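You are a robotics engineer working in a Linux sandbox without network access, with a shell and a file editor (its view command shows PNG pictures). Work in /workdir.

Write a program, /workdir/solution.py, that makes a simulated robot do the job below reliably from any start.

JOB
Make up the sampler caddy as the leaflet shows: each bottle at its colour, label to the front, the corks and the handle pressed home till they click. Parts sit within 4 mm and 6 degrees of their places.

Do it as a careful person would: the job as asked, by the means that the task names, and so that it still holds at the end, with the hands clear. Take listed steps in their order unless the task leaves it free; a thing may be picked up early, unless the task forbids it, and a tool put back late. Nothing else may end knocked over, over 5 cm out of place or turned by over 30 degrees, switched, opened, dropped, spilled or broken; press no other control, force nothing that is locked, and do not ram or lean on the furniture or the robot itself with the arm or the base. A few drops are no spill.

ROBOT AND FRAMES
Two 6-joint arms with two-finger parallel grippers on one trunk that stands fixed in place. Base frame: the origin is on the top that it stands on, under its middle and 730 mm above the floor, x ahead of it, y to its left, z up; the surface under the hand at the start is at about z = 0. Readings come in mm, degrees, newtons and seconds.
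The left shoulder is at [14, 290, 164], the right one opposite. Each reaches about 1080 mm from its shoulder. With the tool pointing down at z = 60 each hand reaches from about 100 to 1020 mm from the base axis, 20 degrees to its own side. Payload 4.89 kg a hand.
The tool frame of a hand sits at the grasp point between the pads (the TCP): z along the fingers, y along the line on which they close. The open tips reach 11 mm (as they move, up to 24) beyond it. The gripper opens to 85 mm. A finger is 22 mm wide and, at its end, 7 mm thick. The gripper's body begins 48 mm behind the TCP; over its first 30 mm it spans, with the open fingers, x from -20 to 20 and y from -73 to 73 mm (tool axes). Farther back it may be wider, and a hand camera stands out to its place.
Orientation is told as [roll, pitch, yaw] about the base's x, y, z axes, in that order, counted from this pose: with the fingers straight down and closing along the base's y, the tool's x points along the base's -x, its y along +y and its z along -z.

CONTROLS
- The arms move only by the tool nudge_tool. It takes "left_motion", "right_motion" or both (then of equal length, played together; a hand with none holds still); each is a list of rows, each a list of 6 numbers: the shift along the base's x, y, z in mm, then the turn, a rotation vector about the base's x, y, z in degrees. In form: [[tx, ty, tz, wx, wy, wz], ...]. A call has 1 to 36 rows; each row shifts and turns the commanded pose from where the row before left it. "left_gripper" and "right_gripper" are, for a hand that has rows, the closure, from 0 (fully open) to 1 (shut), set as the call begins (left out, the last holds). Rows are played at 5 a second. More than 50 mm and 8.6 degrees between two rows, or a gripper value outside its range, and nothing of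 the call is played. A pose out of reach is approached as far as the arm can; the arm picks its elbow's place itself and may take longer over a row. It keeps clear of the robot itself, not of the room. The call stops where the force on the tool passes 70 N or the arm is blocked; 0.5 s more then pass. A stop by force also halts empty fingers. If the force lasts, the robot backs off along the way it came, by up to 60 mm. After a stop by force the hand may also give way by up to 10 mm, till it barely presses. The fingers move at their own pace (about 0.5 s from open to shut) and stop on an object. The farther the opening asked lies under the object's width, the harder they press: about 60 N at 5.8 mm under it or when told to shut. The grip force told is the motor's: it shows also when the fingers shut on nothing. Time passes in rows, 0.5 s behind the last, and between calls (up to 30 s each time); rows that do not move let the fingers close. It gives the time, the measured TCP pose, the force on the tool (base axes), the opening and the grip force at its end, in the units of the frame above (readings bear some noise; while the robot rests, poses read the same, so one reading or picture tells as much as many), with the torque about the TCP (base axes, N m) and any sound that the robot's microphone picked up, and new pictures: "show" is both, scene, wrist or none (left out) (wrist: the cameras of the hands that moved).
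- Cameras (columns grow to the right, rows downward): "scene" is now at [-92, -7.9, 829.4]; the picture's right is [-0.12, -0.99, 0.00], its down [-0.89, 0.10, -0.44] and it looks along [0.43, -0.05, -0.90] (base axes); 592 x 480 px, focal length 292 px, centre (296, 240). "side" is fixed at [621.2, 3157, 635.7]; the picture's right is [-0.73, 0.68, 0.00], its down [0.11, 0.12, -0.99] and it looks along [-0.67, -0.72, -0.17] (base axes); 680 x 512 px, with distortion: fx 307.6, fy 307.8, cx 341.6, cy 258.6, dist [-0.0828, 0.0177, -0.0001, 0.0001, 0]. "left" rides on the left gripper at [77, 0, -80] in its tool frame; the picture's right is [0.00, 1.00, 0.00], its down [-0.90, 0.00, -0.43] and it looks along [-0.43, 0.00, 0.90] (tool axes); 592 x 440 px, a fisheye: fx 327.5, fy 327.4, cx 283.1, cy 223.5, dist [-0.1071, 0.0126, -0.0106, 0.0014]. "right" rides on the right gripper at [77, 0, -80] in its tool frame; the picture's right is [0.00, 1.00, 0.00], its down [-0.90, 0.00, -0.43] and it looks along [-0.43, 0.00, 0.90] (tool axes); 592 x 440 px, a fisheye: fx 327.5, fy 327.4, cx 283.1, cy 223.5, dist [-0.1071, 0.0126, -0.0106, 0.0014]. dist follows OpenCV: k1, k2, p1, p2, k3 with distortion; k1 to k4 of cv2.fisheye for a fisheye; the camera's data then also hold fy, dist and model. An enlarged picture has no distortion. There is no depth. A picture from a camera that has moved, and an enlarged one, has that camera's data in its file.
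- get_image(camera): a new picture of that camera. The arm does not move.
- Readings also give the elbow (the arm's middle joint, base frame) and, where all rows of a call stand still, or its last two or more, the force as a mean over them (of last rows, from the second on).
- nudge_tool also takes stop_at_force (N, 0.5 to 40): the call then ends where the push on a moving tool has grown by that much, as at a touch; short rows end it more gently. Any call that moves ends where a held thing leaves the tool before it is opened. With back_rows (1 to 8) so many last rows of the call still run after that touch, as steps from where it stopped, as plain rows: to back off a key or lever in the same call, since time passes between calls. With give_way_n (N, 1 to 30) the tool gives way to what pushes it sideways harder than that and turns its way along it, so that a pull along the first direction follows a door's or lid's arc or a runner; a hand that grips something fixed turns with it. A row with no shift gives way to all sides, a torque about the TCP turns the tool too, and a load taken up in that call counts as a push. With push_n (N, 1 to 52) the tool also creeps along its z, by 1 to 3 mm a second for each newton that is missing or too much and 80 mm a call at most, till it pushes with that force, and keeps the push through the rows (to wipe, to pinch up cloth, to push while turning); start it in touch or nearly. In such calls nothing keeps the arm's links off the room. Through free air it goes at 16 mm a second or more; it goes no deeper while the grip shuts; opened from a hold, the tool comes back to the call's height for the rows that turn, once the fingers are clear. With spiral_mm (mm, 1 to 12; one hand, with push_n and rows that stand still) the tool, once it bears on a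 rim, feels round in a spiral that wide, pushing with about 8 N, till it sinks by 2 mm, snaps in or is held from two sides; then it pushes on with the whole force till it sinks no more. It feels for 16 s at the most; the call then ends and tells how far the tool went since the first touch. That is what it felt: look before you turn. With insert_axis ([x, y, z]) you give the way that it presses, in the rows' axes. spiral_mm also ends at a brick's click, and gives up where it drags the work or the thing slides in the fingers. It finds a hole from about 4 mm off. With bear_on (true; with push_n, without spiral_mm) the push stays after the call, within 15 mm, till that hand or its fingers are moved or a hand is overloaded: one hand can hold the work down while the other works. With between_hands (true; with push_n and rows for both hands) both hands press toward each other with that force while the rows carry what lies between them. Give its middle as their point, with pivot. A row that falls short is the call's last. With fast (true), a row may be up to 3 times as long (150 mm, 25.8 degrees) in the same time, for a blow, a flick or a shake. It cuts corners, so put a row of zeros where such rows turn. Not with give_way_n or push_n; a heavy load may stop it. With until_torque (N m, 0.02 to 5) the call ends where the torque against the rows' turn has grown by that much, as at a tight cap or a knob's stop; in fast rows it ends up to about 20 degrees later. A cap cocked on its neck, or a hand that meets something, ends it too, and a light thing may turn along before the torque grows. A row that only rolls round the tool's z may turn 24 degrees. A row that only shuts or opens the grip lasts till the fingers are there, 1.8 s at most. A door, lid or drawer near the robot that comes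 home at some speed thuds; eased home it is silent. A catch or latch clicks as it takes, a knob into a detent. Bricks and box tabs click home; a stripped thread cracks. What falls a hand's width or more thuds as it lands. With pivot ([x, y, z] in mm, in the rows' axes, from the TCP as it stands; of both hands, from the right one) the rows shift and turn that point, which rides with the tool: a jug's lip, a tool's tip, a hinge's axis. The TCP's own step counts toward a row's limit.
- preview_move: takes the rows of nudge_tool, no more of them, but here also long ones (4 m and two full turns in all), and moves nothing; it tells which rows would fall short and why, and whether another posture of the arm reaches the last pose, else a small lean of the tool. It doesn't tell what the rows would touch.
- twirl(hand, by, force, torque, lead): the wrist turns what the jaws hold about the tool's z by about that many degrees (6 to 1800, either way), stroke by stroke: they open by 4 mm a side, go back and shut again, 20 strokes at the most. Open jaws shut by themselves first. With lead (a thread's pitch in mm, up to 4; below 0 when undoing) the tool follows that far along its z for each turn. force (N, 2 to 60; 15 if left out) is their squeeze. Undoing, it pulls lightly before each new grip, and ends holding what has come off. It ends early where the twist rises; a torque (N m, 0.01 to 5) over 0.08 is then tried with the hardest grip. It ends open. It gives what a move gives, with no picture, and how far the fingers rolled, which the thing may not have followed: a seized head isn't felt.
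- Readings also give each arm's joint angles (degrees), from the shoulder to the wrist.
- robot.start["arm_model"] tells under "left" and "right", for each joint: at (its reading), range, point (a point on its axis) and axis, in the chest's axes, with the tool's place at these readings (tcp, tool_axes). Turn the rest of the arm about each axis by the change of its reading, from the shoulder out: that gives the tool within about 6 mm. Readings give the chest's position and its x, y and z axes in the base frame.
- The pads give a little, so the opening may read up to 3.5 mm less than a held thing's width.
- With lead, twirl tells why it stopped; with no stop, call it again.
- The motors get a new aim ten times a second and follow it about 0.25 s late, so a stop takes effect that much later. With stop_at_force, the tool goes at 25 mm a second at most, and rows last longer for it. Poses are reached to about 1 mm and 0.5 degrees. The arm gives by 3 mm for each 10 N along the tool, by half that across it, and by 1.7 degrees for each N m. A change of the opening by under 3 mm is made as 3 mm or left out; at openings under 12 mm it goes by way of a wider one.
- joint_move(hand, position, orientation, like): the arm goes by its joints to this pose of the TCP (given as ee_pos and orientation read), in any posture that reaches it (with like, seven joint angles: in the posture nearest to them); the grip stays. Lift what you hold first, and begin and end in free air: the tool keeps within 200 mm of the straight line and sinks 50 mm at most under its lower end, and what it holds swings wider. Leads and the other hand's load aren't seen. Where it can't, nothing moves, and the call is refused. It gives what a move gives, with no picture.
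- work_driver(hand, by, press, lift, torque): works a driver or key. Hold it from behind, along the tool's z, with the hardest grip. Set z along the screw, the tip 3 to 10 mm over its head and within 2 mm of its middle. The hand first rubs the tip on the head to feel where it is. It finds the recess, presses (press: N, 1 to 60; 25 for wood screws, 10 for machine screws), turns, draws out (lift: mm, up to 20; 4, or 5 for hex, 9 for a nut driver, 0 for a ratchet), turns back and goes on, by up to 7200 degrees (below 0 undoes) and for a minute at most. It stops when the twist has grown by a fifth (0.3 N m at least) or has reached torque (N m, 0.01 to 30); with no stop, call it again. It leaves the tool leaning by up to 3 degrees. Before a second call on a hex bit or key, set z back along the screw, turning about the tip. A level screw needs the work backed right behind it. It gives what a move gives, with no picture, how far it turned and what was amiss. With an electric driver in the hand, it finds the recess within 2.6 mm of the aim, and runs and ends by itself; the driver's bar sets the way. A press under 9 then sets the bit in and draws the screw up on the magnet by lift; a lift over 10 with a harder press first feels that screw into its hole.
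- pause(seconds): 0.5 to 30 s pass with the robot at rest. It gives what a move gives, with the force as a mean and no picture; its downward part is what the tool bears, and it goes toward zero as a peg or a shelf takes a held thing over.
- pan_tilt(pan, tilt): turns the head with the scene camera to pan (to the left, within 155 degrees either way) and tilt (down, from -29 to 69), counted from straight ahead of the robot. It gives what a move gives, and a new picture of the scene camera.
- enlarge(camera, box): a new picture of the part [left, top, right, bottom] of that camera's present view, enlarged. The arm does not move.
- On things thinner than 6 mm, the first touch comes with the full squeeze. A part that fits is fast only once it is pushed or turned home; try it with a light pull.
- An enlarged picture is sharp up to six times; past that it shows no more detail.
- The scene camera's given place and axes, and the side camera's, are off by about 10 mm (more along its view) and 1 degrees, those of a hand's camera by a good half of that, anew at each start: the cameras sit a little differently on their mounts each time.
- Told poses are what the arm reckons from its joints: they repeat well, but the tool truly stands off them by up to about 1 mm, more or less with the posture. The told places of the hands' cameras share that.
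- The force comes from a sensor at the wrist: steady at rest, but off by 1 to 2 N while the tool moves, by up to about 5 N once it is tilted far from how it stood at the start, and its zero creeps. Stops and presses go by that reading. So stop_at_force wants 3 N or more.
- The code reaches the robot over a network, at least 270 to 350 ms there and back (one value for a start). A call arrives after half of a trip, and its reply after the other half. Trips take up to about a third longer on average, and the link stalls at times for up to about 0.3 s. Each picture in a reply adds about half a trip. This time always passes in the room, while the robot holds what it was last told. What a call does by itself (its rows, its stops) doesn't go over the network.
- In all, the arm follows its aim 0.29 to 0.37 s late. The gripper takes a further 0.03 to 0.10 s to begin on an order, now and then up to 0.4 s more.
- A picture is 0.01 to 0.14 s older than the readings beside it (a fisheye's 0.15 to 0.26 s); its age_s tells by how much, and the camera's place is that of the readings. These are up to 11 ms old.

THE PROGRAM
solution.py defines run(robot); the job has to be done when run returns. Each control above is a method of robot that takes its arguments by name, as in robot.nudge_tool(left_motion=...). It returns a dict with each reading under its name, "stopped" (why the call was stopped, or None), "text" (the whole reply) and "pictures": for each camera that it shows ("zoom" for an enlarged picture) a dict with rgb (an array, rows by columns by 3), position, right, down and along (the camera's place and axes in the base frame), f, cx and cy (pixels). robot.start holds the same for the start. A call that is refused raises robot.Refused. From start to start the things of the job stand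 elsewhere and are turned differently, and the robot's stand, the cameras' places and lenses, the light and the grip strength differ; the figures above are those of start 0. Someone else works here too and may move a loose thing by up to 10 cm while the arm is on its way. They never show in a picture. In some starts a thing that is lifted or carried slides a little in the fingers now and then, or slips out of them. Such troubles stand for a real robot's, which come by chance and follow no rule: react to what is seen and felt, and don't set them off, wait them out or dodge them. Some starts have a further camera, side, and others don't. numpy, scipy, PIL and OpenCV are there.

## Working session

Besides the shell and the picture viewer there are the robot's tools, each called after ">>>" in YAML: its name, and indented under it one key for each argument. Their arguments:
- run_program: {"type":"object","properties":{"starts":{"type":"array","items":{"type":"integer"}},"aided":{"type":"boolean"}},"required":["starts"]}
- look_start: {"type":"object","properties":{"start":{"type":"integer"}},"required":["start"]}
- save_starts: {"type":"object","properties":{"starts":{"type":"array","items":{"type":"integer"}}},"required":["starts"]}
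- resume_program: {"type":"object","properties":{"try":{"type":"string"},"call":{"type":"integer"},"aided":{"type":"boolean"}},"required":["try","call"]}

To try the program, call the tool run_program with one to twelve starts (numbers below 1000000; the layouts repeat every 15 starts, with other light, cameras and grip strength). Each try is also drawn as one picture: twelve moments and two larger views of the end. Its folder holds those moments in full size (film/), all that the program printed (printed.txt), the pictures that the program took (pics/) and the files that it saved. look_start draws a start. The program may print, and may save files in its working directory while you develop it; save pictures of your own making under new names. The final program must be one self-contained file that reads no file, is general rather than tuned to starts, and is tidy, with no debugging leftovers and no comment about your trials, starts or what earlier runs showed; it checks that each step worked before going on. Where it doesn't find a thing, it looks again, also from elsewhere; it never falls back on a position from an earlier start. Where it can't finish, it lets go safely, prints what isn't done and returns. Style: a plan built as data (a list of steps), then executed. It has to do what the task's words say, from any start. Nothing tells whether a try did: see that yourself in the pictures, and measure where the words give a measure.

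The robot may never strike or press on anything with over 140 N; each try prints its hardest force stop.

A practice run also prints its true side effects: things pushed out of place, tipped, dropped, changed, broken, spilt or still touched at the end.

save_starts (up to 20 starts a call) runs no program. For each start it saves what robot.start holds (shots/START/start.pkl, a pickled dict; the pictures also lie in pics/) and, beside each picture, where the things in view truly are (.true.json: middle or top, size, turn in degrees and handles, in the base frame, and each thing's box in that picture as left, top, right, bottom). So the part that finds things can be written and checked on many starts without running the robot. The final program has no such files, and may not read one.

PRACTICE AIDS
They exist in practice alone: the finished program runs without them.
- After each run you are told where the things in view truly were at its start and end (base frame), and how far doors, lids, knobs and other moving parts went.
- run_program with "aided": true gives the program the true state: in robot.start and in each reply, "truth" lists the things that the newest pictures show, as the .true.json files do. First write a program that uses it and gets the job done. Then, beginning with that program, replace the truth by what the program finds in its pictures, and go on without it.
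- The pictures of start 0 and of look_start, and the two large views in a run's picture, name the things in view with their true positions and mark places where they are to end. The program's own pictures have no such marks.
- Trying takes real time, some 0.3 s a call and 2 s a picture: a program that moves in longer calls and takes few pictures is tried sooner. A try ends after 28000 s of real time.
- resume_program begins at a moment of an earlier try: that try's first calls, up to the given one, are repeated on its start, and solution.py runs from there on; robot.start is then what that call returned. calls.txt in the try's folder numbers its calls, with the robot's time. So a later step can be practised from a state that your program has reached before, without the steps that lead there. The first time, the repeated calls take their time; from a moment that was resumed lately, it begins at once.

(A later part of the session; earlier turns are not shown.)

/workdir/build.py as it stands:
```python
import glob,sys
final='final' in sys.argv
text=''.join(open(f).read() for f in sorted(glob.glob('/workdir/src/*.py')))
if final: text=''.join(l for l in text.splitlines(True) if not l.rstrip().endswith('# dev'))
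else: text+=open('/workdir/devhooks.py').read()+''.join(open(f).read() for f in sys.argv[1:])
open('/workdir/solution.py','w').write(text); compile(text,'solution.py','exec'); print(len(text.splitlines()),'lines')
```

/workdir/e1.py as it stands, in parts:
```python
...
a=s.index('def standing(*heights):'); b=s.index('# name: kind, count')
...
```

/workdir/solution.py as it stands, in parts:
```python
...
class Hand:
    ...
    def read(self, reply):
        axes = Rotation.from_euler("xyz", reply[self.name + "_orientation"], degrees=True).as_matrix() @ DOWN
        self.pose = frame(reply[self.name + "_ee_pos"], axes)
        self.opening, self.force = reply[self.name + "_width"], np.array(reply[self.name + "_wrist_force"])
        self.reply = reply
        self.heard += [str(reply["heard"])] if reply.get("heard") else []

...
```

```bash
cd /workdir && cat dev.py devhooks.py x_quiet.py x_fumble2.py ev.sh; cat hs.py p4.py p5.py
```

```text
import pickle, glob, sys, os
from mont import mont
for _f in sorted(glob.glob('/workdir/src/*.py')):
    exec(compile(open(_f).read(),_f,'exec'))
np.set_printoptions(precision=2,suppress=True,linewidth=170)
note_error=note_fit=lambda *a:''
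class FakeHand:
    def __init__(s,pose,opening=85,mount=None): s.pose,s.opening,s.mount=pose,opening,mount or Body()
def logview(l,mount=None):
    return View(l['pic'],FakeHand(frame(l['p'],l['R']),l.get('w',85),mount))
def draw(view,bodies,others=(),scale=1,tol=0.5,gr=False):
    im=cv2.cvtColor(view.rgb,cv2.COLOR_RGB2BGR); im=cv2.resize(im,None,fx=scale,fy=scale,interpolation=cv2.INTER_CUBIC)
    for e in edges_of([view],bodies,others,3):
        near=np.abs(e.offsets)<np.maximum(tol*e.scale,1.0)[:,None]; ok=(e.strength*near).max(1)>0
        for p,n,o in zip(e.pixels,e.normals,ok):
            t=np.array([-n[1],n[0]])*2; q=lambda x:tuple(int(v) for v in np.rint(((x+.5)*scale-.5)*16))
            cv2.line(im,q(p-t),q(p+t),(0,255,0) if o else (0,0,255),1,cv2.LINE_AA,4)
    return im
def measure(views,build,dims,bodies,freedom,free_dims,others=(),spreads=(2,1.5,1,.7,.5,.3,.2,.15,.15),sig=3.):
    """fit dims of a shape together with poses"""
    memo=[]; orig=Shape.pieces; state={'k':0}
    def pieces(self,length):
        if state['k']>=len(memo): memo.append(orig(self,length))
        state['k']+=1; return memo[state['k']-1]
    def make(d):
        state['k']=0; Shape.pieces=pieces
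        try: return build(**d)
        finally: Shape.pieces=orig
    d0=dict(dims); dims=dict(dims)
    prior=np.r_[np.concatenate([1/np.square(s) for _,_,s in freedom]),np.full(len(free_dims),1/sig**2)]
    for spread in spreads:
        sh=make(dims)
        for b in bodies: b.shape=sh
        alts=[make({**dims,k:dims[k]+.05}) for k in free_dims]
        found=edges_of(views,bodies,others,3*spread+1); slopes=[]
        for e in found:
            parts=[e.jacobian(b) for b,_,_ in freedom]; pl=e.view.place(e.body); eye=inverse(pl)[:3,3]
            ex=[((a.outline(eye)[e.index]-e.points)*20*(e.slope@pl[:3,:3])).sum(1)[:,None] for a in alts]
            slopes.append(np.hstack([np.zeros((e.count,6)) if p is None else p for p in parts]+ex))
        away=np.r_[np.concatenate([b.away_from(x) for b,x,_ in freedom]),[dims[k]-d0[k] for k in free_dims]]
        step=np.zeros(len(prior))
        for _ in range(8):
            N=np.diag(prior); pull=-prior*away
            for e,s in zip(found,slopes):
                o,w=e.match(s@step,spread); w=w/(.36+(.15*e.scale)**2); N+=s.T@(s*w[:,None]); pull+=s.T@(w*o)
            step=np.linalg.solve(N,pull)
        for k,(b,_,_) in enumerate(freedom): b.step(step[6*k:6*k+6])
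        for k,s in zip(free_dims,step[6*len(freedom):]): dims[k]+=s
    sd=np.sqrt(np.diag(np.linalg.inv(N)))[6*len(freedom):]
    print('  '.join(f'{k}={dims[k]:.2f}({s:.2f})' for k,s in zip(free_dims,sd)))
    for b in bodies: b.shape=make(dims)
    return dims
def kind_of(name):
    return dict(caddy=CADDY, divider=DIVIDER, yoke=YOKE, cork=CORK, handle=HANDLE, bottle=BOTTLE)[name.split()[-1]]
class Log:
    def __init__(s,run):
        s.dir=glob.glob(f'/workdir/runs/{run:03d}_*')[0] if isinstance(run,int) else f'/workdir/runs/{run}'; s.log=pickle.load(open(s.dir+'/log.pkl','rb')); s.fits=s.log['fits']; s.n=len(s.log['views'])
    def view(s,i,mount=None):
        l=s.log['views'][i]; pic={**l['pic'],'rgb':cv2.imdecode(l['pic']['rgb'],1)}
        v=View(pic,FakeHand(l['tool'],l['w'],mount or Body(pose=l['mount'].copy()))); v.truth=l['truth']; v.index=i; return v
    def fit(s,k):
        f=s.fits[k]; v=s.view(f['view']); v.slack.pose=f['slack'].copy()
        def mk(n,p,h):
            q=Part(n,p.copy()); q.blank=False
            if h: q.sunk=0; q.hand=v.hand; q.pivot=inverse(q.pose)@frame((0,0,12))
            return q
        return v,mk(f['name'],f['pose'],f['held']),[mk(*o) for o in f['others']]
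    def find(s,view,tag=None,name=None):
        return [k for k,f in enumerate(s.fits) if f['view']==view and tag in (None,f['tag']) and name in (None,f['name'])]
    def show(s,views,out='tmp/a.png',cols=3,scale=1,plain=False):
        ims=[]
        for i in views:
            ks=s.find(i); v=s.view(i); im=cv2.cvtColor(v.rgb,cv2.COLOR_RGB2BGR)
            if ks and not plain:
                fs=[s.fit(k) for k in ks]; v=fs[-1][0]; bodies=list({p.name:p for _,p,_ in fs}.values())
                im=draw(v,bodies,[o for o in fs[-1][2] if not any(o.name==b.name and np.allclose(o.pose,b.pose,atol=12) for b in bodies)])
            cv2.putText(im,str(i),(5,22),0,.8,(255,255,255),2); ims.append(im)
        mont(ims,out,cols,scale)


# dev hooks
import pickle, time
np.set_printoptions(precision=2, suppress=True, linewidth=200)
LOG = dict(views=[], fits=[], truth={})
TRUTH = {}
NAMES = {'sampler caddy': 'caddy', 'caddy divider': 'divider', 'neck yoke': 'yoke', 'wood topped cork': 'cork', 'caddy handle': 'handle',
         'lemon sampler bottle': 'lemon bottle', 'melon sampler bottle': 'melon bottle', 'pistachio sampler bottle': 'pistachio bottle', 'aniseed sampler bottle': 'aniseed bottle'}
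def kind_of(name):
    return dict(caddy=CADDY, divider=DIVIDER, yoke=YOKE, cork=CORK, handle=HANDLE, bottle=BOTTLE)[name.split()[-1]]
def things(truth):
    if truth is None: return []
    if isinstance(truth, dict): truth = truth.get('things', sum([v if isinstance(v, list) else v.get('things', []) for v in truth.values() if isinstance(v, (list, dict))], []))
    return [t for t in truth if t['name'] in NAMES]
def note_call(hand, chunk, options):
    r = hand.reply
    extra = {k: v for k, v in r.items() if k not in ('text', 'pictures', 'truth', 'stopped', 'clock') and not k.startswith(('left', 'right', 'chest', 'head', 'stop', 'hardest'))}
    touch = 'changed by as much' in (r['stopped'] or '')
    if extra or not touch and (r['stopped'] or apart(hand.pose, chunk[-1])[0] > 3 and 'push_n' not in options):
        print('   [%.0f]' % r['clock'], hand.name, 'at', hand.pose[:3, 3], 'off', row(hand.pose, chunk[-1]), 'f', hand.force, 'w', hand.opening, (r['stopped'] or '')[:160], extra)
    LOG['clock'] = r['clock']; LOG.setdefault('calls', []).append({k: v for k, v in r.items() if k not in ('pictures', 'truth', 'text')})
def note_view(view, reply):
    pic = reply['pictures'].get('zoom') or reply['pictures'][view.hand.name]
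    view.index = len(LOG['views']); view.truth = things(reply.get('truth'))
    LOG['views'].append(dict(pic={**pic, 'rgb': cv2.imencode('.jpg', pic['rgb'], [cv2.IMWRITE_JPEG_QUALITY, 97, cv2.IMWRITE_JPEG_SAMPLING_FACTOR, cv2.IMWRITE_JPEG_SAMPLING_FACTOR_444])[1]}, tool=view.tool, w=view.hand.opening, hand=view.hand.name, mount=view.mount.pose.copy(), truth=view.truth, clock=LOG.get('clock')))
    for t in view.truth:
        seen = TRUTH.setdefault('seen', [])
        if np.linalg.norm(view.tool[:3, 3] - t['centre']) > 90 or view.hand.opening > 44:
            if not any(u['name'] == t['name'] and np.linalg.norm(np.subtract(u['centre'], t['centre'])) < 4 and abs(wrap(u['yaw'] - t['yaw'])) < 5 for u in seen):
                seen.append(t)
                if view.index > 6 and not (abs(t['centre'][1] + 60) < 170 and t['tilt'] < 3 and NAMES[t['name']] != 'caddy'): print('     NEW PLACE', t['name'], t['centre'], t['yaw'], 'tilt', t['tilt'])
    TRUTH['last'] = view.truth
    TRUTH.setdefault('all', []).extend(view.truth)
def nearest_truth(part, truth):
    middle = apply(part.world(), (0, 0, part.kind.height / 2))
    c = [t for t in truth if NAMES[t['name']] == part.name]
    return min(c, key=lambda t: np.linalg.norm(middle - t['centre'])) if c else None
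def note_fit(tag, view, part, quality, job, before=None):
    t = nearest_truth(part, view.truth); w = part.world(); s = ''
    if t:
        s = 'vs truth %s yaw %.1f tilt %s' % (apply(w, (0, 0, part.kind.height / 2)) - t['centre'], wrap(heading(w[:, 0]) - t['yaw'], 360 if part.kind in (BOTTLE, CADDY) else 180), t['tilt'])
    if t and tag == 'held':
        e = apply(part.hand.pose @ part.taken, (0, 0, part.kind.height / 2)) - t['centre']
        if np.abs(e).max() > 1.8: s += ' SLIDE %s' % -e
    print('  [%.0f] v%d %s %s q=%.2f' % (LOG.get('clock', 0), view.index, tag, part.name, quality), w[:3, 3], '' if before is None else 'moved %s' % part.away_from(before), s)
    LOG['fits'].append(dict(view=view.index, tag=tag, name=part.name, pose=part.pose.copy(), held=part.hand is not None, q=quality, before=before, firm=part.taken, slack=view.slack.pose.copy(),
                            others=[(p.name, p.pose.copy(), p.hand is not None) for p in job.known() if p is not part]))
def note_error(part):
    t = nearest_truth(part, TRUTH.get('all', [])[-120:])
    return '' if t is None else 'vs truth %s' % (part.middle() - t['centre'])
def note_end():
    pickle.dump(LOG, open('log.pkl', 'wb'))
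_run = run
def run(robot):
    try: _run(robot)
    finally: note_end()

_run2 = run
def run(robot):
    import builtins; P = builtins.print; lines = []
    builtins.print = lambda *a: lines.append(' '.join(map(str, a)))
    try: _run2(robot)
    finally:
        builtins.print = P; open('full.txt', 'w').write('\n'.join(lines))
        for l in lines:
            if l.startswith(('fit', 'press', 'find', 'take', 'read', 'Not', 'The')): P(l[:130])
        for k, v in LOG['calls'][-1].items():
            if k.startswith('hardest'): P(k, v)

# practice only: let go of some parts on their way to exercise the recovery
DROPS = dict(divider=3, bottle=2, cork=0, yoke=0, handle=0)
del PLAN[10:]
_pick = Job.pick; _play = Hand.play
def pick(self, part, seats):
    goal = _pick(self, part, seats)
    if not hasattr(self, 'rng'):
        self.rng = np.random.default_rng(int(abs(self.caddy.pose[0, 3]) * 1000)); self.fumbled = []
    key = part.name.split()[-1]
    if part.stands() and self.fumbled.count(key) < DROPS[key] and self.rng.random() < (1 if key in ('yoke', 'handle') else 0.6):
        self.fumbled.append(key); part.hand.fumble = int(self.rng.integers(5, 17))
    return goal
def play(self, poses, opening=None, **options):
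    n = self.__dict__.pop('fumble', 0)
    if not n: return _play(self, poses, opening, **options)
    n = min(n, len(poses) - 3)
    k = twist(np.random.default_rng(n).normal(0, 1, 6) * [0, 0, 0, 2, 5, 0]); _play(self, poses[:n - 1] + [poses[n - 1] @ k]); _play(self, [p @ k for p in poses[n:n + 3]], self.load.width + 6)
    print('FUMBLE', self.load.name, n, self.pose[:3, 3])
    self.rise(30)
    raise Fault('fumbled')
Job.pick = pick; Hand.play = play
_run2 = run
def run(robot):
    import builtins; P = builtins.print; lines = []
    builtins.print = lambda *a: lines.append(' '.join(map(str, a)))
    try: _run2(robot)
    finally:
        builtins.print = P; open('full.txt', 'w').write('\n'.join(lines)); P(lines[-1][:100])
#!/bin/bash
# ev.sh RUN [n] : main events
grep -n 'FUMBLE\|^fit the\|^press the\|^choose\|set down \[\|  set down\|DRAW\|leant\|blocked' runs/$1/full.txt | grep -v 'fumbled\|taken afresh' | sed 's/  */ /g; s/np.float64//g; s/fit the [a-z]* at [-0-9]* mm: //' | cut -c1-110 | tail -${2:-40}
# test set of local hunts from the logs
from dev import *
from g2 import NAMES
def build():
    out=[]
    for f in sorted(glob.glob('/workdir/runs/0[12]*/log.pkl')):
        run=os.path.basename(os.path.dirname(f))
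        if int(run[:3])<15: continue
        L=Log(run); V=L.log['views']; done=[]
        fish=[l['pic']['rgb'] is not None and 'dist' in l['pic'] and l['pic'].get('dist') is not None for l in V]
        for ft in L.fits:
            if ft['tag']!='inspect': continue
            e=ft['view']-3; n=0
            while e-n>=0 and fish[e-n] and not L.find(e-n): n+=1
            if n!=5: continue
            idx=list(range(e-4,e+1)); T=[]
            for i in idx:
                for t in V[i]['truth']:
                    if NAMES[t['name']]==ft['name'] and not any(np.linalg.norm(np.subtract(u['centre'],t['centre']))<6 for u in T): T.append(t)
            known=[(n_,p) for n_,p,h in ft['others'] if not h]
            T=[t for t in T if not any(n_==ft['name'] and np.linalg.norm(Part(n_,p).middle()-t['centre'])<8 for n_,p in known)]
            A=0;b=0
            for i in idx:
                c=V[i]['tool']@CAMERA; P=np.eye(3)-np.outer(c[:3,2],c[:3,2]); A=A+P; b=b+P@c[:3,3]
            near=np.linalg.solve(A,b)[:2]
            if not T: continue
            key=tuple(np.round(T[0]['centre'])); 
            if done.count(key)>=2: continue
            done.append(key)
            mount=Body(pose=V[idx[0]]['mount'].copy()); first=next(f for f in L.fits if f['name']=='caddy')['view']
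            white=white_of([L.view(i,mount) for i in range(first-4,first)])
            out.append(dict(run=run,name=ft['name'],views=[V[i] for i in idx],close=[V[i] for i in range(e+1,e+4)],idx=idx,near=near,true=T,known=known,white=white))
    pickle.dump(out,open('tmp/hunts.pkl','wb')); return out
def scene_of(h):
    class R: start=pickle.load(open('shots/0/start.pkl','rb')); Refused=KeyError
    j=Job(R); j.hand=j.hands[0]; j.hand.calibrated=True; j.parts=[Part(n,p) for n,p in h['known']]
    j.caddy=next((p for p in j.parts if p.name=='caddy'),None); mount=Body(pose=h['views'][0]['mount'].copy()); views=[]
    for l in h['views']:
        v=View({**l['pic'],'rgb':cv2.imdecode(l['pic']['rgb'],1)},FakeHand(l['tool'],l['w'],mount)); v.hand.white=h['white']; views.append(v)
    return j,views
if __name__=='__main__':
    H=build(); print(len(H))
    for k,h in enumerate(H):
        if 'bottle' in h['name']: print(k,h['run'],h['name'],h['idx'][0],h['near'].round(),[(t['centre'],t['tilt']) for t in h['true']])
    import collections; print(collections.Counter(h['name'] for h in H))
from hs import *
import builtins, time
H=pickle.load(open('tmp/hunts.pkl','rb')); P=builtins.print; builtins.print=lambda *a:None
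def trial(k):
    h=H[k]; j,views=scene_of(h); near=h['near']; bounds=(near-210,near+210); name=h['name']
    if name=='caddy': return None
    hunt, spin = Hunt(views, name), 120 / KIT[name][0].lever
    if 'bottle' in name: hunt.cores=np.vstack([hunt.cores,lattice((-10,10),(-10,10),(16,34))-BOTTLE.middle])
    st=j.spot(TopView(views,*bounds),name,3)
    parts=st[1:]+[Part(name, pose) for pose in hunt.candidates(*bounds, 24)]
    for part in parts:
        refine(views, [part], [(part, part.levelled(), [2] * 3 + [spin] * 3)], j.known(), (2, 1.2, 0.7, 0.4)); part.rest(part.pose)
    parts=st[:1]+parts
    A,M=np.array([part.pose[:3, :3] for part in parts]),np.array([part.middle() for part in parts])
    sc=hunt.scores(A,M); col=hunt.colour(A,M,hunt.cores)[0]
    e=np.array([min(np.linalg.norm(p.middle()-t['centre']) for t in h['true']) for p in parts])
    w=np.array([weakest_side(views,p,j.known()) for p in parts]); s=np.array([support(views,p,j.known(),(),1) for p in parts])
    return dict(k=k,first=len(st[:1]),poses=[p.pose for p in parts],sc=sc,col=col,e=e,w=w,s=s)
if __name__=='__main__':
    from multiprocessing import Pool
    cv2.setNumThreads(1)
    with Pool(2) as p: pickle.dump(p.map(trial,range(len(H)),1),open('tmp/hunt_feats.pkl','wb'))
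from hs import *
H=pickle.load(open('tmp/hunts.pkl','rb')); F=[f for f in pickle.load(open('tmp/hunt_feats.pkl','rb')) if f]
import collections
def rank(f,m,floor):
    h=H[f['k']]; parts=[Part(h['name'],p) for p in f['poses']]; known=[Part(n,p) for n,p in h['known'] if n==h['name']]
    if f['first'] and f['e'][0]<9: return 0
    ch=[]
    for i in np.argsort(-m):
        if i<f['first'] or m[i]<=floor: continue
        p=parts[i]
        if min([np.linalg.norm(p.middle()-t.middle())-(27 if p.sunk else 15) for t in known+ch],default=1)>0:
            ch.append(p)
            if f['e'][i]<12: return len(ch)
    return 9
for nm,fn,floor in (('w',lambda f:f['sc']*f['w'],.03),('w0',lambda f:f['sc']*f['w'],.0),('mix',lambda f:f['sc']*(f['w']+f['s'])/2,.03),('mix2',lambda f:f['sc']*(2*f['w']+f['s'])/3,.02),('s',lambda f:f['sc']*f['s'],.03)):
    C=collections.defaultdict(list)
    for f in F: C[H[f['k']]['name'].split()[-1]].append(min(rank(f,fn(f),floor),5))
    print(nm,{k:np.bincount(v,minlength=6).tolist() for k,v in C.items()})
print([(f['k'],H[f['k']]['run'][:3]+H[f['k']]['run'][9:],H[f['k']]['name'][:3],'%.0f'%f['e'].min(),H[f['k']]['true'][0]['centre'],H[f['k']]['true'][0]['tilt']) for f in F if rank(f,f['sc']*(f['w']+f['s'])/2,.03)>3])
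```

```bash
cd /workdir && rm -rf old/src_v10 && cp -r src old/src_v10 && python3 build.py final && cp solution.py old/final_v10.py && awk 'length>120{print FILENAME": "FNR}' solution.py; grep -n 'dev\b\|note_\|print(' solution.py; python3 -m pyflakes solution.py 2>&1 | head; cat un.py | head -30; python3 un.py 2>&1 | tail
```

```text
1946 lines
1920:                print(f"{describe(step)}: {fault}")
1946:    print("Not done: " + "; ".join(map(describe, PLAN[done:])) if PLAN[done:] else "The caddy is made up.")
python3.13: No module named pyflakes
# views of an unaided try, rebuilt from its pictures
from dev import *
import json
def cam_of(d): return frame(d['position'],Rotation.from_matrix(np.column_stack([d['right'],d['down'],d['along']])).as_matrix())
def unaided(run,side='left'):
    s=int(run.split('start')[1])
    class R: start=pickle.load(open(f'shots/{s}/start.pkl','rb')); Refused=KeyError
    j=Job(R); h=j.hand=j.hands[side!='left']; told=inverse(h.pose)@cam_of(R.start['pictures'][side])
    def view(f,opening=85):
        d=json.load(open(f[:-4]+'.json')); d['rgb']=cv2.imread(f)[...,::-1].copy(); h.pose=cam_of(d)@inverse(told); h.opening=opening; return View(d,h)
    return j,view,[f for f in sorted(glob.glob(f'runs/{run}/pics/*.png')) if '000_' not in f]
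if __name__=='__main__':
    j,view,F=unaided('021_start104'); h=j.hand
    for o in (0,11):
        h.mount.pose=np.eye(4); j.parts=[]
        ov=[view(f) for f in F[o:o+7]]; caddy,=j.spot(TopView(ov,*TABLE),'caddy',1); views=[view(f) for f in F[o+7:o+11]]
        caddy.pose=on_table(caddy.pose); print(caddy.pose[:2,3],heading(caddy.pose[:,0]))
        freedom = [(caddy, caddy.pose, [8, 8, 0.2, 0.05, 0.05, 2]), (h.mount, np.eye(4), [5, 5, 5, 0.6, 0.6, 0.6])]
        freedom += [(v.slack, np.eye(4), [0.3, 0.3, 0.3, 0.05, 0.05, 0.05]) for v in views]
        for sp in (7, 5, 4, 3, 2, 1, 0.5, 0.3, 0.2):
            refine(views,[caddy],freedom,[],(sp,)); print(sp,caddy.pose[:2,3],untwist(h.mount.pose),np.array([support([v], caddy, [], (0, 1)) for v in views]))
[339.71 -85.65] 19.761715730558134
7 [336.71 -86.79] [-2.36 -2.72  1.11  0.55 -0.66 -0.64] [0.03 0.27 0.5  0.18]
5 [335.5  -86.98] [-1.93 -2.02  1.72  0.81 -0.86  0.34] [0.93 0.91 0.79 0.19]
4 [334.55 -87.76] [-3.91 -3.15  3.9   0.43 -0.67 -0.04] [0.92 0.91 0.81 0.84]
3 [334.55 -87.8 ] [-4.42 -3.63  4.2   0.31 -0.56 -0.27] [0.93 0.91 0.79 0.89]
2 [334.55 -87.81] [-4.44 -3.67  4.24  0.3  -0.55 -0.26] [0.93 0.91 0.81 0.89]
1 [334.54 -87.83] [-4.45 -3.57  4.18  0.32 -0.55 -0.3 ] [0.93 0.91 0.81 0.89]
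0.5 [334.53 -87.82] [-4.21 -3.41  4.09  0.36 -0.6  -0.25] [0.93 0.91 0.79 0.89]
0.3 [334.54 -87.82] [-4.21 -3.44  4.08  0.35 -0.6  -0.23] [0.93 0.91 0.79 0.9 ]
0.2 [334.55 -87.82] [-4.2  -3.44  4.07  0.35 -0.61 -0.22] [0.93 0.91 0.79 0.89]
```

```bash
cd /workdir && cat > unused.py <<'E'
import ast,re,builtins,sys
src=open('solution.py').read(); t=ast.parse(src)
names=[]
for n in ast.walk(t):
    if isinstance(n,(ast.FunctionDef,ast.ClassDef)): names.append(n.name)
for n in t.body:
    if isinstance(n,ast.Assign):
        names+= [x.id for tg in n.targets for x in ast.walk(tg) if isinstance(x,ast.Name)]
print('unused', [n for n in set(names) if len(re.findall(r'\b'+n+r'\b',src))<2])
# unused locals / args
for f in ast.walk(t):
    if isinstance(f,ast.FunctionDef):
        st={x.id for x in ast.walk(f) if isinstance(x,ast.Name) and isinstance(x.ctx,ast.Store)}|{a.arg for a in f.args.args}
        ld={x.id for x in ast.walk(f) if isinstance(x,ast.Name) and isinstance(x.ctx,ast.Load)}
        u=st-ld-{'_','self'}
        if u: print(f.name,u)
allst={x.id for x in ast.walk(t) if isinstance(x,ast.Name) and isinstance(x.ctx,ast.Store)}|set(names)|{x.arg for x in ast.walk(t) if isinstance(x,ast.arg)}|set(dir(builtins))|{'np','cv2','Rotation','itertools','contextlib','dataclass'}
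print('undefined',{x.id for x in ast.walk(t) if isinstance(x,ast.Name) and x.id not in allst})
attrs={x.attr for x in ast.walk(t) if isinstance(x,ast.Attribute) and isinstance(x.ctx,ast.Store)}
lda={x.attr for x in ast.walk(t) if isinstance(x,ast.Attribute) and isinstance(x.ctx,ast.Load)}
print('attrs never read',attrs-lda)
E
python3 unused.py
```

```text
unused ['__post_init__', 'run']
choose {'cost'}
undefined {'fault'}
attrs never read set()
```

>>> run_program:
  starts: [165,166,167,168,169,170,171,172,173,174,175,176]

```text
start 165: the program ran to its end; ended at 564 s after 252 calls; force stops 0; side effects: none; picture: runs/030_start165/film.png
truly, at the start (base frame, mm): sampler caddy middle [359.0, -108.0, 56.0], turned -66.0 degrees; caddy divider middle [246.0, -324.0, 37.0], turned -93.0 degrees; caddy divider middle [243.0, -384.0, 37.0], turned -93.0 degrees; caddy divider middle [240.0, -444.0, 37.0], turned -93.0 degrees; lemon sampler bottle middle [350.0, 147.0, 76.0], turned -91.0 degrees; melon sampler bottle middle [357.0, 289.0, 76.0], turned -99.0 degrees; pistachio sampler bottle middle [346.0, 75.0, 76.0], turned -87.0 degrees; aniseed sampler bottle middle [353.0, 218.0, 76.0], turned -95.0 degrees; neck yoke middle [326.0, -388.0, 19.0], turned -93.0 degrees; wood topped cork middle [245.0, 154.0, 23.0], turned -93.0 degrees; wood topped cork middle [252.0, 290.0, 23.0], turned -93.0 degrees; wood topped cork middle [241.0, 86.0, 23.0], turned -93.0 degrees; wood topped cork middle [248.0, 222.0, 23.0], turned -93.0 degrees; caddy handle middle [408.0, -392.0, 61.0], turned -93.0 degrees; lemon print tea towel middle [573.0, 284.0, 18.0], its own corners [[666.0, 299.0, 1.0], [541.0, 397.0, 1.0], [508.0, 147.0,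 1.0], [712.0, 265.0, 1.0]], 31% lying open; sampler leaflet middle [581.0, -79.0, 133.0], turned -92.0 degrees
truly, at the end (base frame, mm): sampler caddy middle [360.0, -110.0, 56.0], turned -66.0 degrees; caddy divider middle [360.0, -110.0, 37.0], turned -66.0 degrees; caddy divider middle [342.0, -67.0, 37.0], turned -66.0 degrees; lemon sampler bottle middle [333.0, -46.0, 76.0], turned -66.0 degrees; melon sampler bottle middle [351.0, -89.0, 76.0], turned -66.0 degrees; pistachio sampler bottle middle [370.0, -133.0, 76.0], turned -66.0 degrees; aniseed sampler bottle middle [389.0, -175.0, 76.0], turned -66.0 degrees; neck yoke middle [360.0, -110.0, 115.0], turned -67.0 degrees; wood topped cork middle [245.0, 154.0, 23.0], turned -93.0 degrees; wood topped cork middle [252.0, 290.0, 23.0], turned -93.0 degrees; wood topped cork middle [241.0, 86.0, 23.0], turned -93.0 degrees; wood topped cork middle [248.0, 222.0, 23.0], turned -93.0 degrees; caddy handle middle [408.0, -392.0, 61.0], turned -93.0 degrees
fit the divider at 47 mm: the left hand did not get through: stopped in row 7 (left hand): the held thing left the tool; the commanded pose is now the measured one
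fit the cork at -71 mm: zero-size array to reduction operation minimum which has no identity
fit the cork at -71 mm: zero-size array to reduction operation minimum which has no identity
fit the cork at -71 mm: zero-size array to reduction operation minimum which has no identity
fit the cork at -71 mm: zero-size array to reduction operation minimum which has no identity
fit the cork at -71 mm: zero-size array to reduction operation minimum which has no identity
fit the cork at -71 mm: zero-size array to reduction operation minimum which has no identity
fit the cork at -71 mm: zero-size array to reduction operation minimum which has no identity
fit the cork at -71 mm: zero-size array to reduction operation minimum which has no identity
fit the cork at -71 mm: zero-size array to reduction operation minimum which has no identity
fit the cork at -71 mm: zero-size array to reduction operation minimum which has no identity
fit the cork at -71 mm: zero-size array to reduction operation minimum which has no identity
fit the cork at -71 mm: zero-size array to reduction operation minimum which has no identity
fit the cork at -71 mm: zero-size array to reduction operation minimum which has no identity
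fit the cork at -71 mm: zero-size array to reduction operation minimum which has no identity
fit the cork at -71 mm: zero-size array to reduction operation minimum which has no identity
Not done: fit the cork at -71 mm; press the cork at -71 mm; fit the cork at -24 mm; press the cork at -24 mm; fit the cork at 24 mm; press the cork at 24 mm; fit the cork at 71 mm; press the cork at 71 mm; fit the handle at 0 mm; press the handle at 0 mm

start 166: the program ran to its end; ended at 498 s after 222 calls; force stops 0; side effects: none; picture: runs/030_start166/film.png
truly, at the start (base frame, mm): sampler caddy middle [375.0, -27.0, 56.0], turned -50.0 degrees; caddy divider middle [290.0, -236.0, 37.0], turned -87.0 degrees; caddy divider middle [293.0, -296.0, 37.0], turned -87.0 degrees; caddy divider middle [296.0, -356.0, 37.0], turned -87.0 degrees; lemon sampler bottle middle [344.0, 241.0, 76.0], turned -92.0 degrees; melon sampler bottle middle [366.0, 391.0, 76.0], turned -15.0 degrees; pistachio sampler bottle middle [339.0, 170.0, 76.0], turned -88.0 degrees; aniseed sampler bottle middle [349.0, 312.0, 76.0], turned -96.0 degrees; neck yoke middle [375.0, -292.0, 19.0], turned -87.0 degrees; wood topped cork middle [239.0, 249.0, 23.0], turned -94.0 degrees; wood topped cork middle [248.0, 385.0, 23.0], turned -94.0 degrees; wood topped cork middle [235.0, 181.0, 23.0], turned -94.0 degrees; wood topped cork middle [244.0, 317.0, 23.0], turned -94.0 degrees; caddy handle middle [457.0, -288.0, 61.0], turned -87.0 degrees; sampler leaflet middle [616.0, -32.0, 133.0], turned -88.0 degrees; lemon print tea towel middle [554.0, 402.0, 18.0], its own corners [[645.0, 426.0, 1.0], [511.0, 511.0, 1.0], [503.0, 259.0, 1.0], [694.0, 397.0, 1.0]], 31%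 lying open
truly, at the end (base frame, mm): sampler caddy middle [376.0, -28.0, 56.0], turned -52.0 degrees; caddy divider middle [377.0, -28.0, 37.0], turned -52.0 degrees; caddy divider middle [347.0, 9.0, 37.0], turned -52.0 degrees; lemon sampler bottle middle [332.0, 28.0, 76.0], turned -52.0 degrees; melon sampler bottle middle [362.0, -9.0, 76.0], turned -52.0 degrees; pistachio sampler bottle middle [391.0, -45.0, 76.0], turned -52.0 degrees; aniseed sampler bottle middle [420.0, -83.0, 76.0], turned -52.0 degrees; neck yoke middle [376.0, -28.0, 115.0], turned -52.0 degrees; wood topped cork middle [239.0, 249.0, 23.0], turned -94.0 degrees; wood topped cork middle [248.0, 386.0, 23.0], turned -94.0 degrees; wood topped cork middle [235.0, 181.0, 23.0], turned -94.0 degrees; wood topped cork middle [244.0, 317.0, 23.0], turned -94.0 degrees; caddy handle middle [457.0, -288.0, 61.0], turned -87.0 degrees
fit the cork at -71 mm: zero-size array to reduction operation minimum which has no identity
fit the cork at -71 mm: zero-size array to reduction operation minimum which has no identity
fit the cork at -71 mm: zero-size array to reduction operation minimum which has no identity
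fit the cork at -71 mm: zero-size array to reduction operation minimum which has no identity
fit the cork at -71 mm: zero-size array to reduction operation minimum which has no identity
fit the cork at -71 mm: zero-size array to reduction operation minimum which has no identity
fit the cork at -71 mm: zero-size array to reduction operation minimum which has no identity
fit the cork at -71 mm: zero-size array to reduction operation minimum which has no identity
fit the cork at -71 mm: zero-size array to reduction operation minimum which has no identity
fit the cork at -71 mm: zero-size array to reduction operation minimum which has no identity
fit the cork at -71 mm: zero-size array to reduction operation minimum which has no identity
fit the cork at -71 mm: zero-size array to reduction operation minimum which has no identity
fit the cork at -71 mm: zero-size array to reduction operation minimum which has no identity
fit the cork at -71 mm: zero-size array to reduction operation minimum which has no identity
fit the cork at -71 mm: zero-size array to reduction operation minimum which has no identity
Not done: fit the cork at -71 mm; press the cork at -71 mm; fit the cork at -24 mm; press the cork at -24 mm; fit the cork at 24 mm; press the cork at 24 mm; fit the cork at 71 mm; press the cork at 71 mm; fit the handle at 0 mm; press the handle at 0 mm

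start 167: the program ran to its end; ended at 693 s after 313 calls; force stops 0; side effects: none; picture: runs/030_start167/film.png
truly, at the start (base frame, mm): sampler caddy middle [320.0, -89.0, 56.0], turned 58.0 degrees; caddy divider middle [236.0, -319.0, 37.0], turned -96.0 degrees; caddy divider middle [230.0, -379.0, 37.0], turned -96.0 degrees; caddy divider middle [224.0, -439.0, 37.0], turned -96.0 degrees; lemon sampler bottle middle [380.0, 190.0, 76.0], turned -83.0 degrees; melon sampler bottle middle [369.0, 332.0, 76.0], turned -91.0 degrees; pistachio sampler bottle middle [401.0, 102.0, 76.0], turned 38.0 degrees; aniseed sampler bottle middle [386.0, 251.0, 76.0], turned 92.0 degrees; neck yoke middle [313.0, -388.0, 19.0], turned -96.0 degrees; wood topped cork middle [275.0, 183.0, 23.0], turned -85.0 degrees; wood topped cork middle [264.0, 319.0, 23.0], turned -85.0 degrees; wood topped cork middle [281.0, 115.0, 23.0], turned -85.0 degrees; wood topped cork middle [270.0, 251.0, 23.0], turned -85.0 degrees; caddy handle middle [394.0, -396.0, 61.0], turned -96.0 degrees; sampler leaflet middle [582.0, -133.0, 133.0], turned -95.0 degrees; lemon print tea towel middle [581.0, 290.0, 18.0], its own corners [[674.0, 301.0, 1.0], [552.0, 404.0, 1.0], [511.0, 154.0, 1.0], [718.0, 266.0, 1.0]], 31% lying open
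truly, at the end (base frame, mm): sampler caddy middle [321.0, -88.0, 56.0], turned 58.0 degrees; caddy divider middle [347.0, -49.0, 37.0], turned 58.0 degrees; lemon sampler bottle middle [284.0, -146.0, 76.0], turned 58.0 degrees; melon sampler bottle middle [308.0, -108.0, 76.0], turned 58.0 degrees; pistachio sampler bottle middle [335.0, -68.0, 76.0], turned 58.0 degrees; aniseed sampler bottle middle [360.0, -29.0, 76.0], turned 58.0 degrees; neck yoke middle [321.0, -88.0, 115.0], turned -122.0 degrees; wood topped cork middle [276.0, 183.0, 23.0], turned -85.0 degrees; wood topped cork middle [282.0, 115.0, 23.0], turned -85.0 degrees; wood topped cork middle [270.0, 251.0, 23.0], turned -85.0 degrees; caddy handle middle [394.0, -396.0, 61.0], turned -96.0 degrees
fit the divider at 47 mm: the divider has something in the way
fit the bottle at -24 mm: the melon bottle is not seen in its seat
fit the cork at -71 mm: zero-size array to reduction operation minimum which has no identity
fit the cork at -71 mm: zero-size array to reduction operation minimum which has no identity
fit the cork at -71 mm: zero-size array to reduction operation minimum which has no identity
fit the cork at -71 mm: zero-size array to reduction operation minimum which has no identity
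fit the cork at -71 mm: zero-size array to reduction operation minimum which has no identity
fit the cork at -71 mm: zero-size array to reduction operation minimum which has no identity
fit the cork at -71 mm: zero-size array to reduction operation minimum which has no identity
fit the cork at -71 mm: zero-size array to reduction operation minimum which has no identity
fit the cork at -71 mm: zero-size array to reduction operation minimum which has no identity
fit the cork at -71 mm: zero-size array to reduction operation minimum which has no identity
fit the cork at -71 mm: zero-size array to reduction operation minimum which has no identity
fit the cork at -71 mm: zero-size array to reduction operation minimum which has no identity
fit the cork at -71 mm: zero-size array to reduction operation minimum which has no identity
fit the cork at -71 mm: zero-size array to reduction operation minimum which has no identity
fit the cork at -71 mm: zero-size array to reduction operation minimum which has no identity
Not done: fit the cork at -71 mm; press the cork at -71 mm; fit the cork at -24 mm; press the cork at -24 mm; fit the cork at 24 mm; press the cork at 24 mm; fit the cork at 71 mm; press the cork at 71 mm; fit the handle at 0 mm; press the handle at 0 mm

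start 168: the program ran to its end; ended at 739 s after 338 calls; force stops 0; side effects: none; picture: runs/030_start168/film.png
truly, at the start (base frame, mm): sampler caddy middle [360.0, -32.0, 56.0], turned -95.0 degrees; caddy divider middle [311.0, -291.0, 37.0], turned -76.0 degrees; caddy divider middle [326.0, -349.0, 37.0], turned -76.0 degrees; caddy divider middle [341.0, -407.0, 37.0], turned -76.0 degrees; lemon sampler bottle middle [276.0, 207.0, 76.0], turned -80.0 degrees; melon sampler bottle middle [257.0, 349.0, 76.0], turned -88.0 degrees; pistachio sampler bottle middle [285.0, 137.0, 76.0], turned -76.0 degrees; aniseed sampler bottle middle [266.0, 278.0, 76.0], turned -84.0 degrees; neck yoke middle [406.0, -328.0, 19.0], turned -76.0 degrees; wood topped cork middle [172.0, 195.0, 23.0], turned -82.0 degrees; wood topped cork middle [153.0, 330.0, 23.0], turned -82.0 degrees; wood topped cork middle [181.0, 128.0, 23.0], turned -82.0 degrees; wood topped cork middle [162.0, 262.0, 23.0], turned -82.0 degrees; caddy handle middle [486.0, -308.0, 61.0], turned -76.0 degrees; sampler leaflet middle [594.0, -43.0, 133.0], turned -74.0 degrees; lemon print tea towel middle [445.0, 387.0, 18.0], its own corners [[529.0, 428.0, 1.0], [381.0, 486.0, 1.0], [423.0, 237.0, 1.0], [583.0, 409.0, 1.0]], 31% lying open
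truly, at the end (base frame, mm): sampler caddy middle [361.0, -34.0, 56.0], turned -95.0 degrees; caddy divider middle [365.0, 13.0, 37.0], turned -95.0 degrees; lemon sampler bottle middle [368.0, 36.0, 76.0], turned -95.0 degrees; melon sampler bottle middle [363.0, -11.0, 76.0], turned -97.0 degrees; pistachio sampler bottle middle [360.0, -58.0, 76.0], turned -96.0 degrees; aniseed sampler bottle middle [355.0, -105.0, 76.0], turned -96.0 degrees; neck yoke middle [361.0, -34.0, 115.0], turned -95.0 degrees; wood topped cork middle [172.0, 195.0, 23.0], turned -82.0 degrees; wood topped cork middle [153.0, 330.0, 23.0], turned -82.0 degrees; wood topped cork middle [182.0, 127.0, 23.0], turned -84.0 degrees; wood topped cork middle [163.0, 262.0, 23.0], turned -82.0 degrees; caddy handle middle [486.0, -308.0, 61.0], turned -76.0 degrees
fit the divider at 47 mm: the left hand did not get through: stopped in row 9 (left hand): the held thing left the tool; the commanded pose is now the measured one
fit the cork at -71 mm: zero-size array to reduction operation minimum which has no identity
fit the cork at -71 mm: zero-size array to reduction operation minimum which has no identity
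fit the cork at -71 mm: zero-size array to reduction operation minimum which has no identity
fit the cork at -71 mm: zero-size array to reduction operation minimum which has no identity
fit the cork at -71 mm: zero-size array to reduction operation minimum which has no identity
fit the cork at -71 mm: zero-size array to reduction operation minimum which has no identity
fit the cork at -71 mm: zero-size array to reduction operation minimum which has no identity
fit the cork at -71 mm: zero-size array to reduction operation minimum which has no identity
fit the cork at -71 mm: zero-size array to reduction operation minimum which has no identity
fit the cork at -71 mm: zero-size array to reduction operation minimum which has no identity
fit the cork at -71 mm: zero-size array to reduction operation minimum which has no identity
fit the cork at -71 mm: zero-size array to reduction operation minimum which has no identity
fit the cork at -71 mm: zero-size array to reduction operation minimum which has no identity
fit the cork at -71 mm: zero-size array to reduction operation minimum which has no identity
fit the cork at -71 mm: zero-size array to reduction operation minimum which has no identity
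Not done: fit the cork at -71 mm; press the cork at -71 mm; fit the cork at -24 mm; press the cork at -24 mm; fit the cork at 24 mm; press the cork at 24 mm; fit the cork at 71 mm; press the cork at 71 mm; fit the handle at 0 mm; press the handle at 0 mm

start 169: the program ran to its end; ended at 760 s after 322 calls; force stops 0; side effects: none; picture: runs/030_start169/film.png
truly, at the start (base frame, mm): sampler caddy middle [331.0, -24.0, 56.0], turned -136.0 degrees; caddy divider middle [252.0, -255.0, 37.0], turned -95.0 degrees; caddy divider middle [247.0, -315.0, 37.0], turned -95.0 degrees; caddy divider middle [241.0, -374.0, 37.0], turned -95.0 degrees; lemon sampler bottle middle [373.0, 233.0, 76.0], turned -95.0 degrees; melon sampler bottle middle [390.0, 375.0, 76.0], turned -103.0 degrees; pistachio sampler bottle middle [365.0, 162.0, 76.0], turned -91.0 degrees; aniseed sampler bottle middle [381.0, 304.0, 76.0], turned -99.0 degrees; neck yoke middle [329.0, -322.0, 19.0], turned -95.0 degrees; wood topped cork middle [269.0, 247.0, 23.0], turned -97.0 degrees; wood topped cork middle [285.0, 382.0, 23.0], turned -97.0 degrees; wood topped cork middle [261.0, 179.0, 23.0], turned -97.0 degrees; wood topped cork middle [277.0, 314.0, 23.0], turned -97.0 degrees; caddy handle middle [411.0, -329.0, 61.0], turned -95.0 degrees; lemon print tea towel middle [604.0, 340.0, 18.0], its own corners [[697.0, 351.0, 1.0], [576.0, 454.0, 1.0], [533.0, 205.0, 1.0], [741.0, 315.0, 1.0]], 31% lying open; sampler leaflet middle [604.0, -60.0, 133.0], turned -96.0 degrees
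truly, at the end (base frame, mm): sampler caddy middle [331.0, -25.0, 56.0], turned -137.0 degrees; caddy divider middle [365.0, 7.0, 37.0], turned -137.0 degrees; lemon sampler bottle middle [381.0, 24.0, 76.0], turned -137.0 degrees; melon sampler bottle middle [348.0, -9.0, 76.0], turned -137.0 degrees; pistachio sampler bottle middle [314.0, -42.0, 76.0], turned -137.0 degrees; aniseed sampler bottle middle [279.0, -74.0, 76.0], turned -137.0 degrees; neck yoke middle [331.0, -25.0, 115.0], turned -137.0 degrees; wood topped cork middle [269.0, 247.0, 23.0], turned -97.0 degrees; wood topped cork middle [285.0, 381.0, 23.0], turned -97.0 degrees; wood topped cork middle [261.0, 179.0, 23.0], turned -97.0 degrees; wood topped cork middle [277.0, 314.0, 23.0], turned -97.0 degrees; caddy handle middle [411.0, -329.0, 61.0], turned -95.0 degrees
fit the divider at 47 mm: the left hand did not get through: stopped in row 18 (left hand): the held thing left the tool; the commanded pose is now the measured one
fit the divider at 47 mm: the divider has to be set down and taken afresh
fit the cork at -71 mm: zero-size array to reduction operation minimum which has no identity
fit the cork at -71 mm: zero-size array to reduction operation minimum which has no identity
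fit the cork at -71 mm: zero-size array to reduction operation minimum which has no identity
fit the cork at -71 mm: zero-size array to reduction operation minimum which has no identity
fit the cork at -71 mm: zero-size array to reduction operation minimum which has no identity
fit the cork at -71 mm: zero-size array to reduction operation minimum which has no identity
fit the cork at -71 mm: zero-size array to reduction operation minimum which has no identity
fit the cork at -71 mm: zero-size array to reduction operation minimum which has no identity
fit the cork at -71 mm: zero-size array to reduction operation minimum which has no identity
fit the cork at -71 mm: zero-size array to reduction operation minimum which has no identity
fit the cork at -71 mm: zero-size array to reduction operation minimum which has no identity
fit the cork at -71 mm: zero-size array to reduction operation minimum which has no identity
fit the cork at -71 mm: zero-size array to reduction operation minimum which has no identity
fit the cork at -71 mm: zero-size array to reduction operation minimum which has no identity
fit the cork at -71 mm: zero-size array to reduction operation minimum which has no identity
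Not done: fit the cork at -71 mm; press the cork at -71 mm; fit the cork at -24 mm; press the cork at -24 mm; fit the cork at 24 mm; press the cork at 24 mm; fit the cork at 71 mm; press the cork at 71 mm; fit the handle at 0 mm; press the handle at 0 mm

start 170: the program ran to its end; ended at 490 s after 216 calls; force stops 0; side effects: none; picture: runs/030_start170/film.png
truly, at the start (base frame, mm): sampler caddy middle [338.0, -62.0, 56.0], turned -22.0 degrees; caddy divider middle [213.0, -220.0, 37.0], turned -102.0 degrees; caddy divider middle [201.0, -279.0, 37.0], turned -102.0 degrees; caddy divider middle [189.0, -338.0, 37.0], turned -102.0 degrees; lemon sampler bottle middle [374.0, 243.0, 76.0], turned -32.0 degrees; melon sampler bottle middle [432.0, 375.0, 76.0], turned -115.0 degrees; pistachio sampler bottle middle [360.0, 173.0, 76.0], turned -103.0 degrees; aniseed sampler bottle middle [408.0, 308.0, 76.0], turned -111.0 degrees; neck yoke middle [282.0, -296.0, 19.0], turned -102.0 degrees; wood topped cork middle [285.0, 277.0, 23.0], turned -109.0 degrees; wood topped cork middle [331.0, 406.0, 23.0], turned -109.0 degrees; wood topped cork middle [263.0, 213.0, 23.0], turned -109.0 degrees; wood topped cork middle [308.0, 341.0, 23.0], turned -109.0 degrees; caddy handle middle [363.0, -312.0, 61.0], turned -102.0 degrees; sampler leaflet middle [560.0, -165.0, 133.0], turned -103.0 degrees; lemon print tea towel middle [630.0, 331.0, 18.0], its own corners [[724.0, 332.0, 1.0], [615.0, 448.0, 1.0], [544.0, 205.0, 1.0], [763.0, 291.0, 1.0]], 31% lying open
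truly, at the end (base frame, mm): sampler caddy middle [336.0, -62.0, 56.0], turned -23.0 degrees; lemon sampler bottle middle [271.0, -34.0, 76.0], turned -23.0 degrees; melon sampler bottle middle [314.0, -53.0, 76.0], turned -23.0 degrees; pistachio sampler bottle middle [357.0, -71.0, 76.0], turned -23.0 degrees; aniseed sampler bottle middle [401.0, -90.0, 76.0], turned -23.0 degrees; neck yoke middle [336.0, -62.0, 115.0], turned 157.0 degrees; wood topped cork middle [286.0, 277.0, 23.0], turned -109.0 degrees; wood topped cork middle [330.0, 406.0, 23.0], turned -110.0 degrees; wood topped cork middle [263.0, 213.0, 23.0], turned -109.0 degrees; wood topped cork middle [308.0, 341.0, 23.0], turned -109.0 degrees; caddy handle middle [364.0, -301.0, 61.0], turned -97.0 degrees
fit the cork at -71 mm: zero-size array to reduction operation minimum which has no identity
fit the cork at -71 mm: zero-size array to reduction operation minimum which has no identity
fit the cork at -71 mm: zero-size array to reduction operation minimum which has no identity
fit the cork at -71 mm: zero-size array to reduction operation minimum which has no identity
fit the cork at -71 mm: zero-size array to reduction operation minimum which has no identity
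fit the cork at -71 mm: zero-size array to reduction operation minimum which has no identity
fit the cork at -71 mm: zero-size array to reduction operation minimum which has no identity
fit the cork at -71 mm: zero-size array to reduction operation minimum which has no identity
fit the cork at -71 mm: zero-size array to reduction operation minimum which has no identity
fit the cork at -71 mm: zero-size array to reduction operation minimum which has no identity
fit the cork at -71 mm: zero-size array to reduction operation minimum which has no identity
fit the cork at -71 mm: zero-size array to reduction operation minimum which has no identity
fit the cork at -71 mm: zero-size array to reduction operation minimum which has no identity
fit the cork at -71 mm: zero-size array to reduction operation minimum which has no identity
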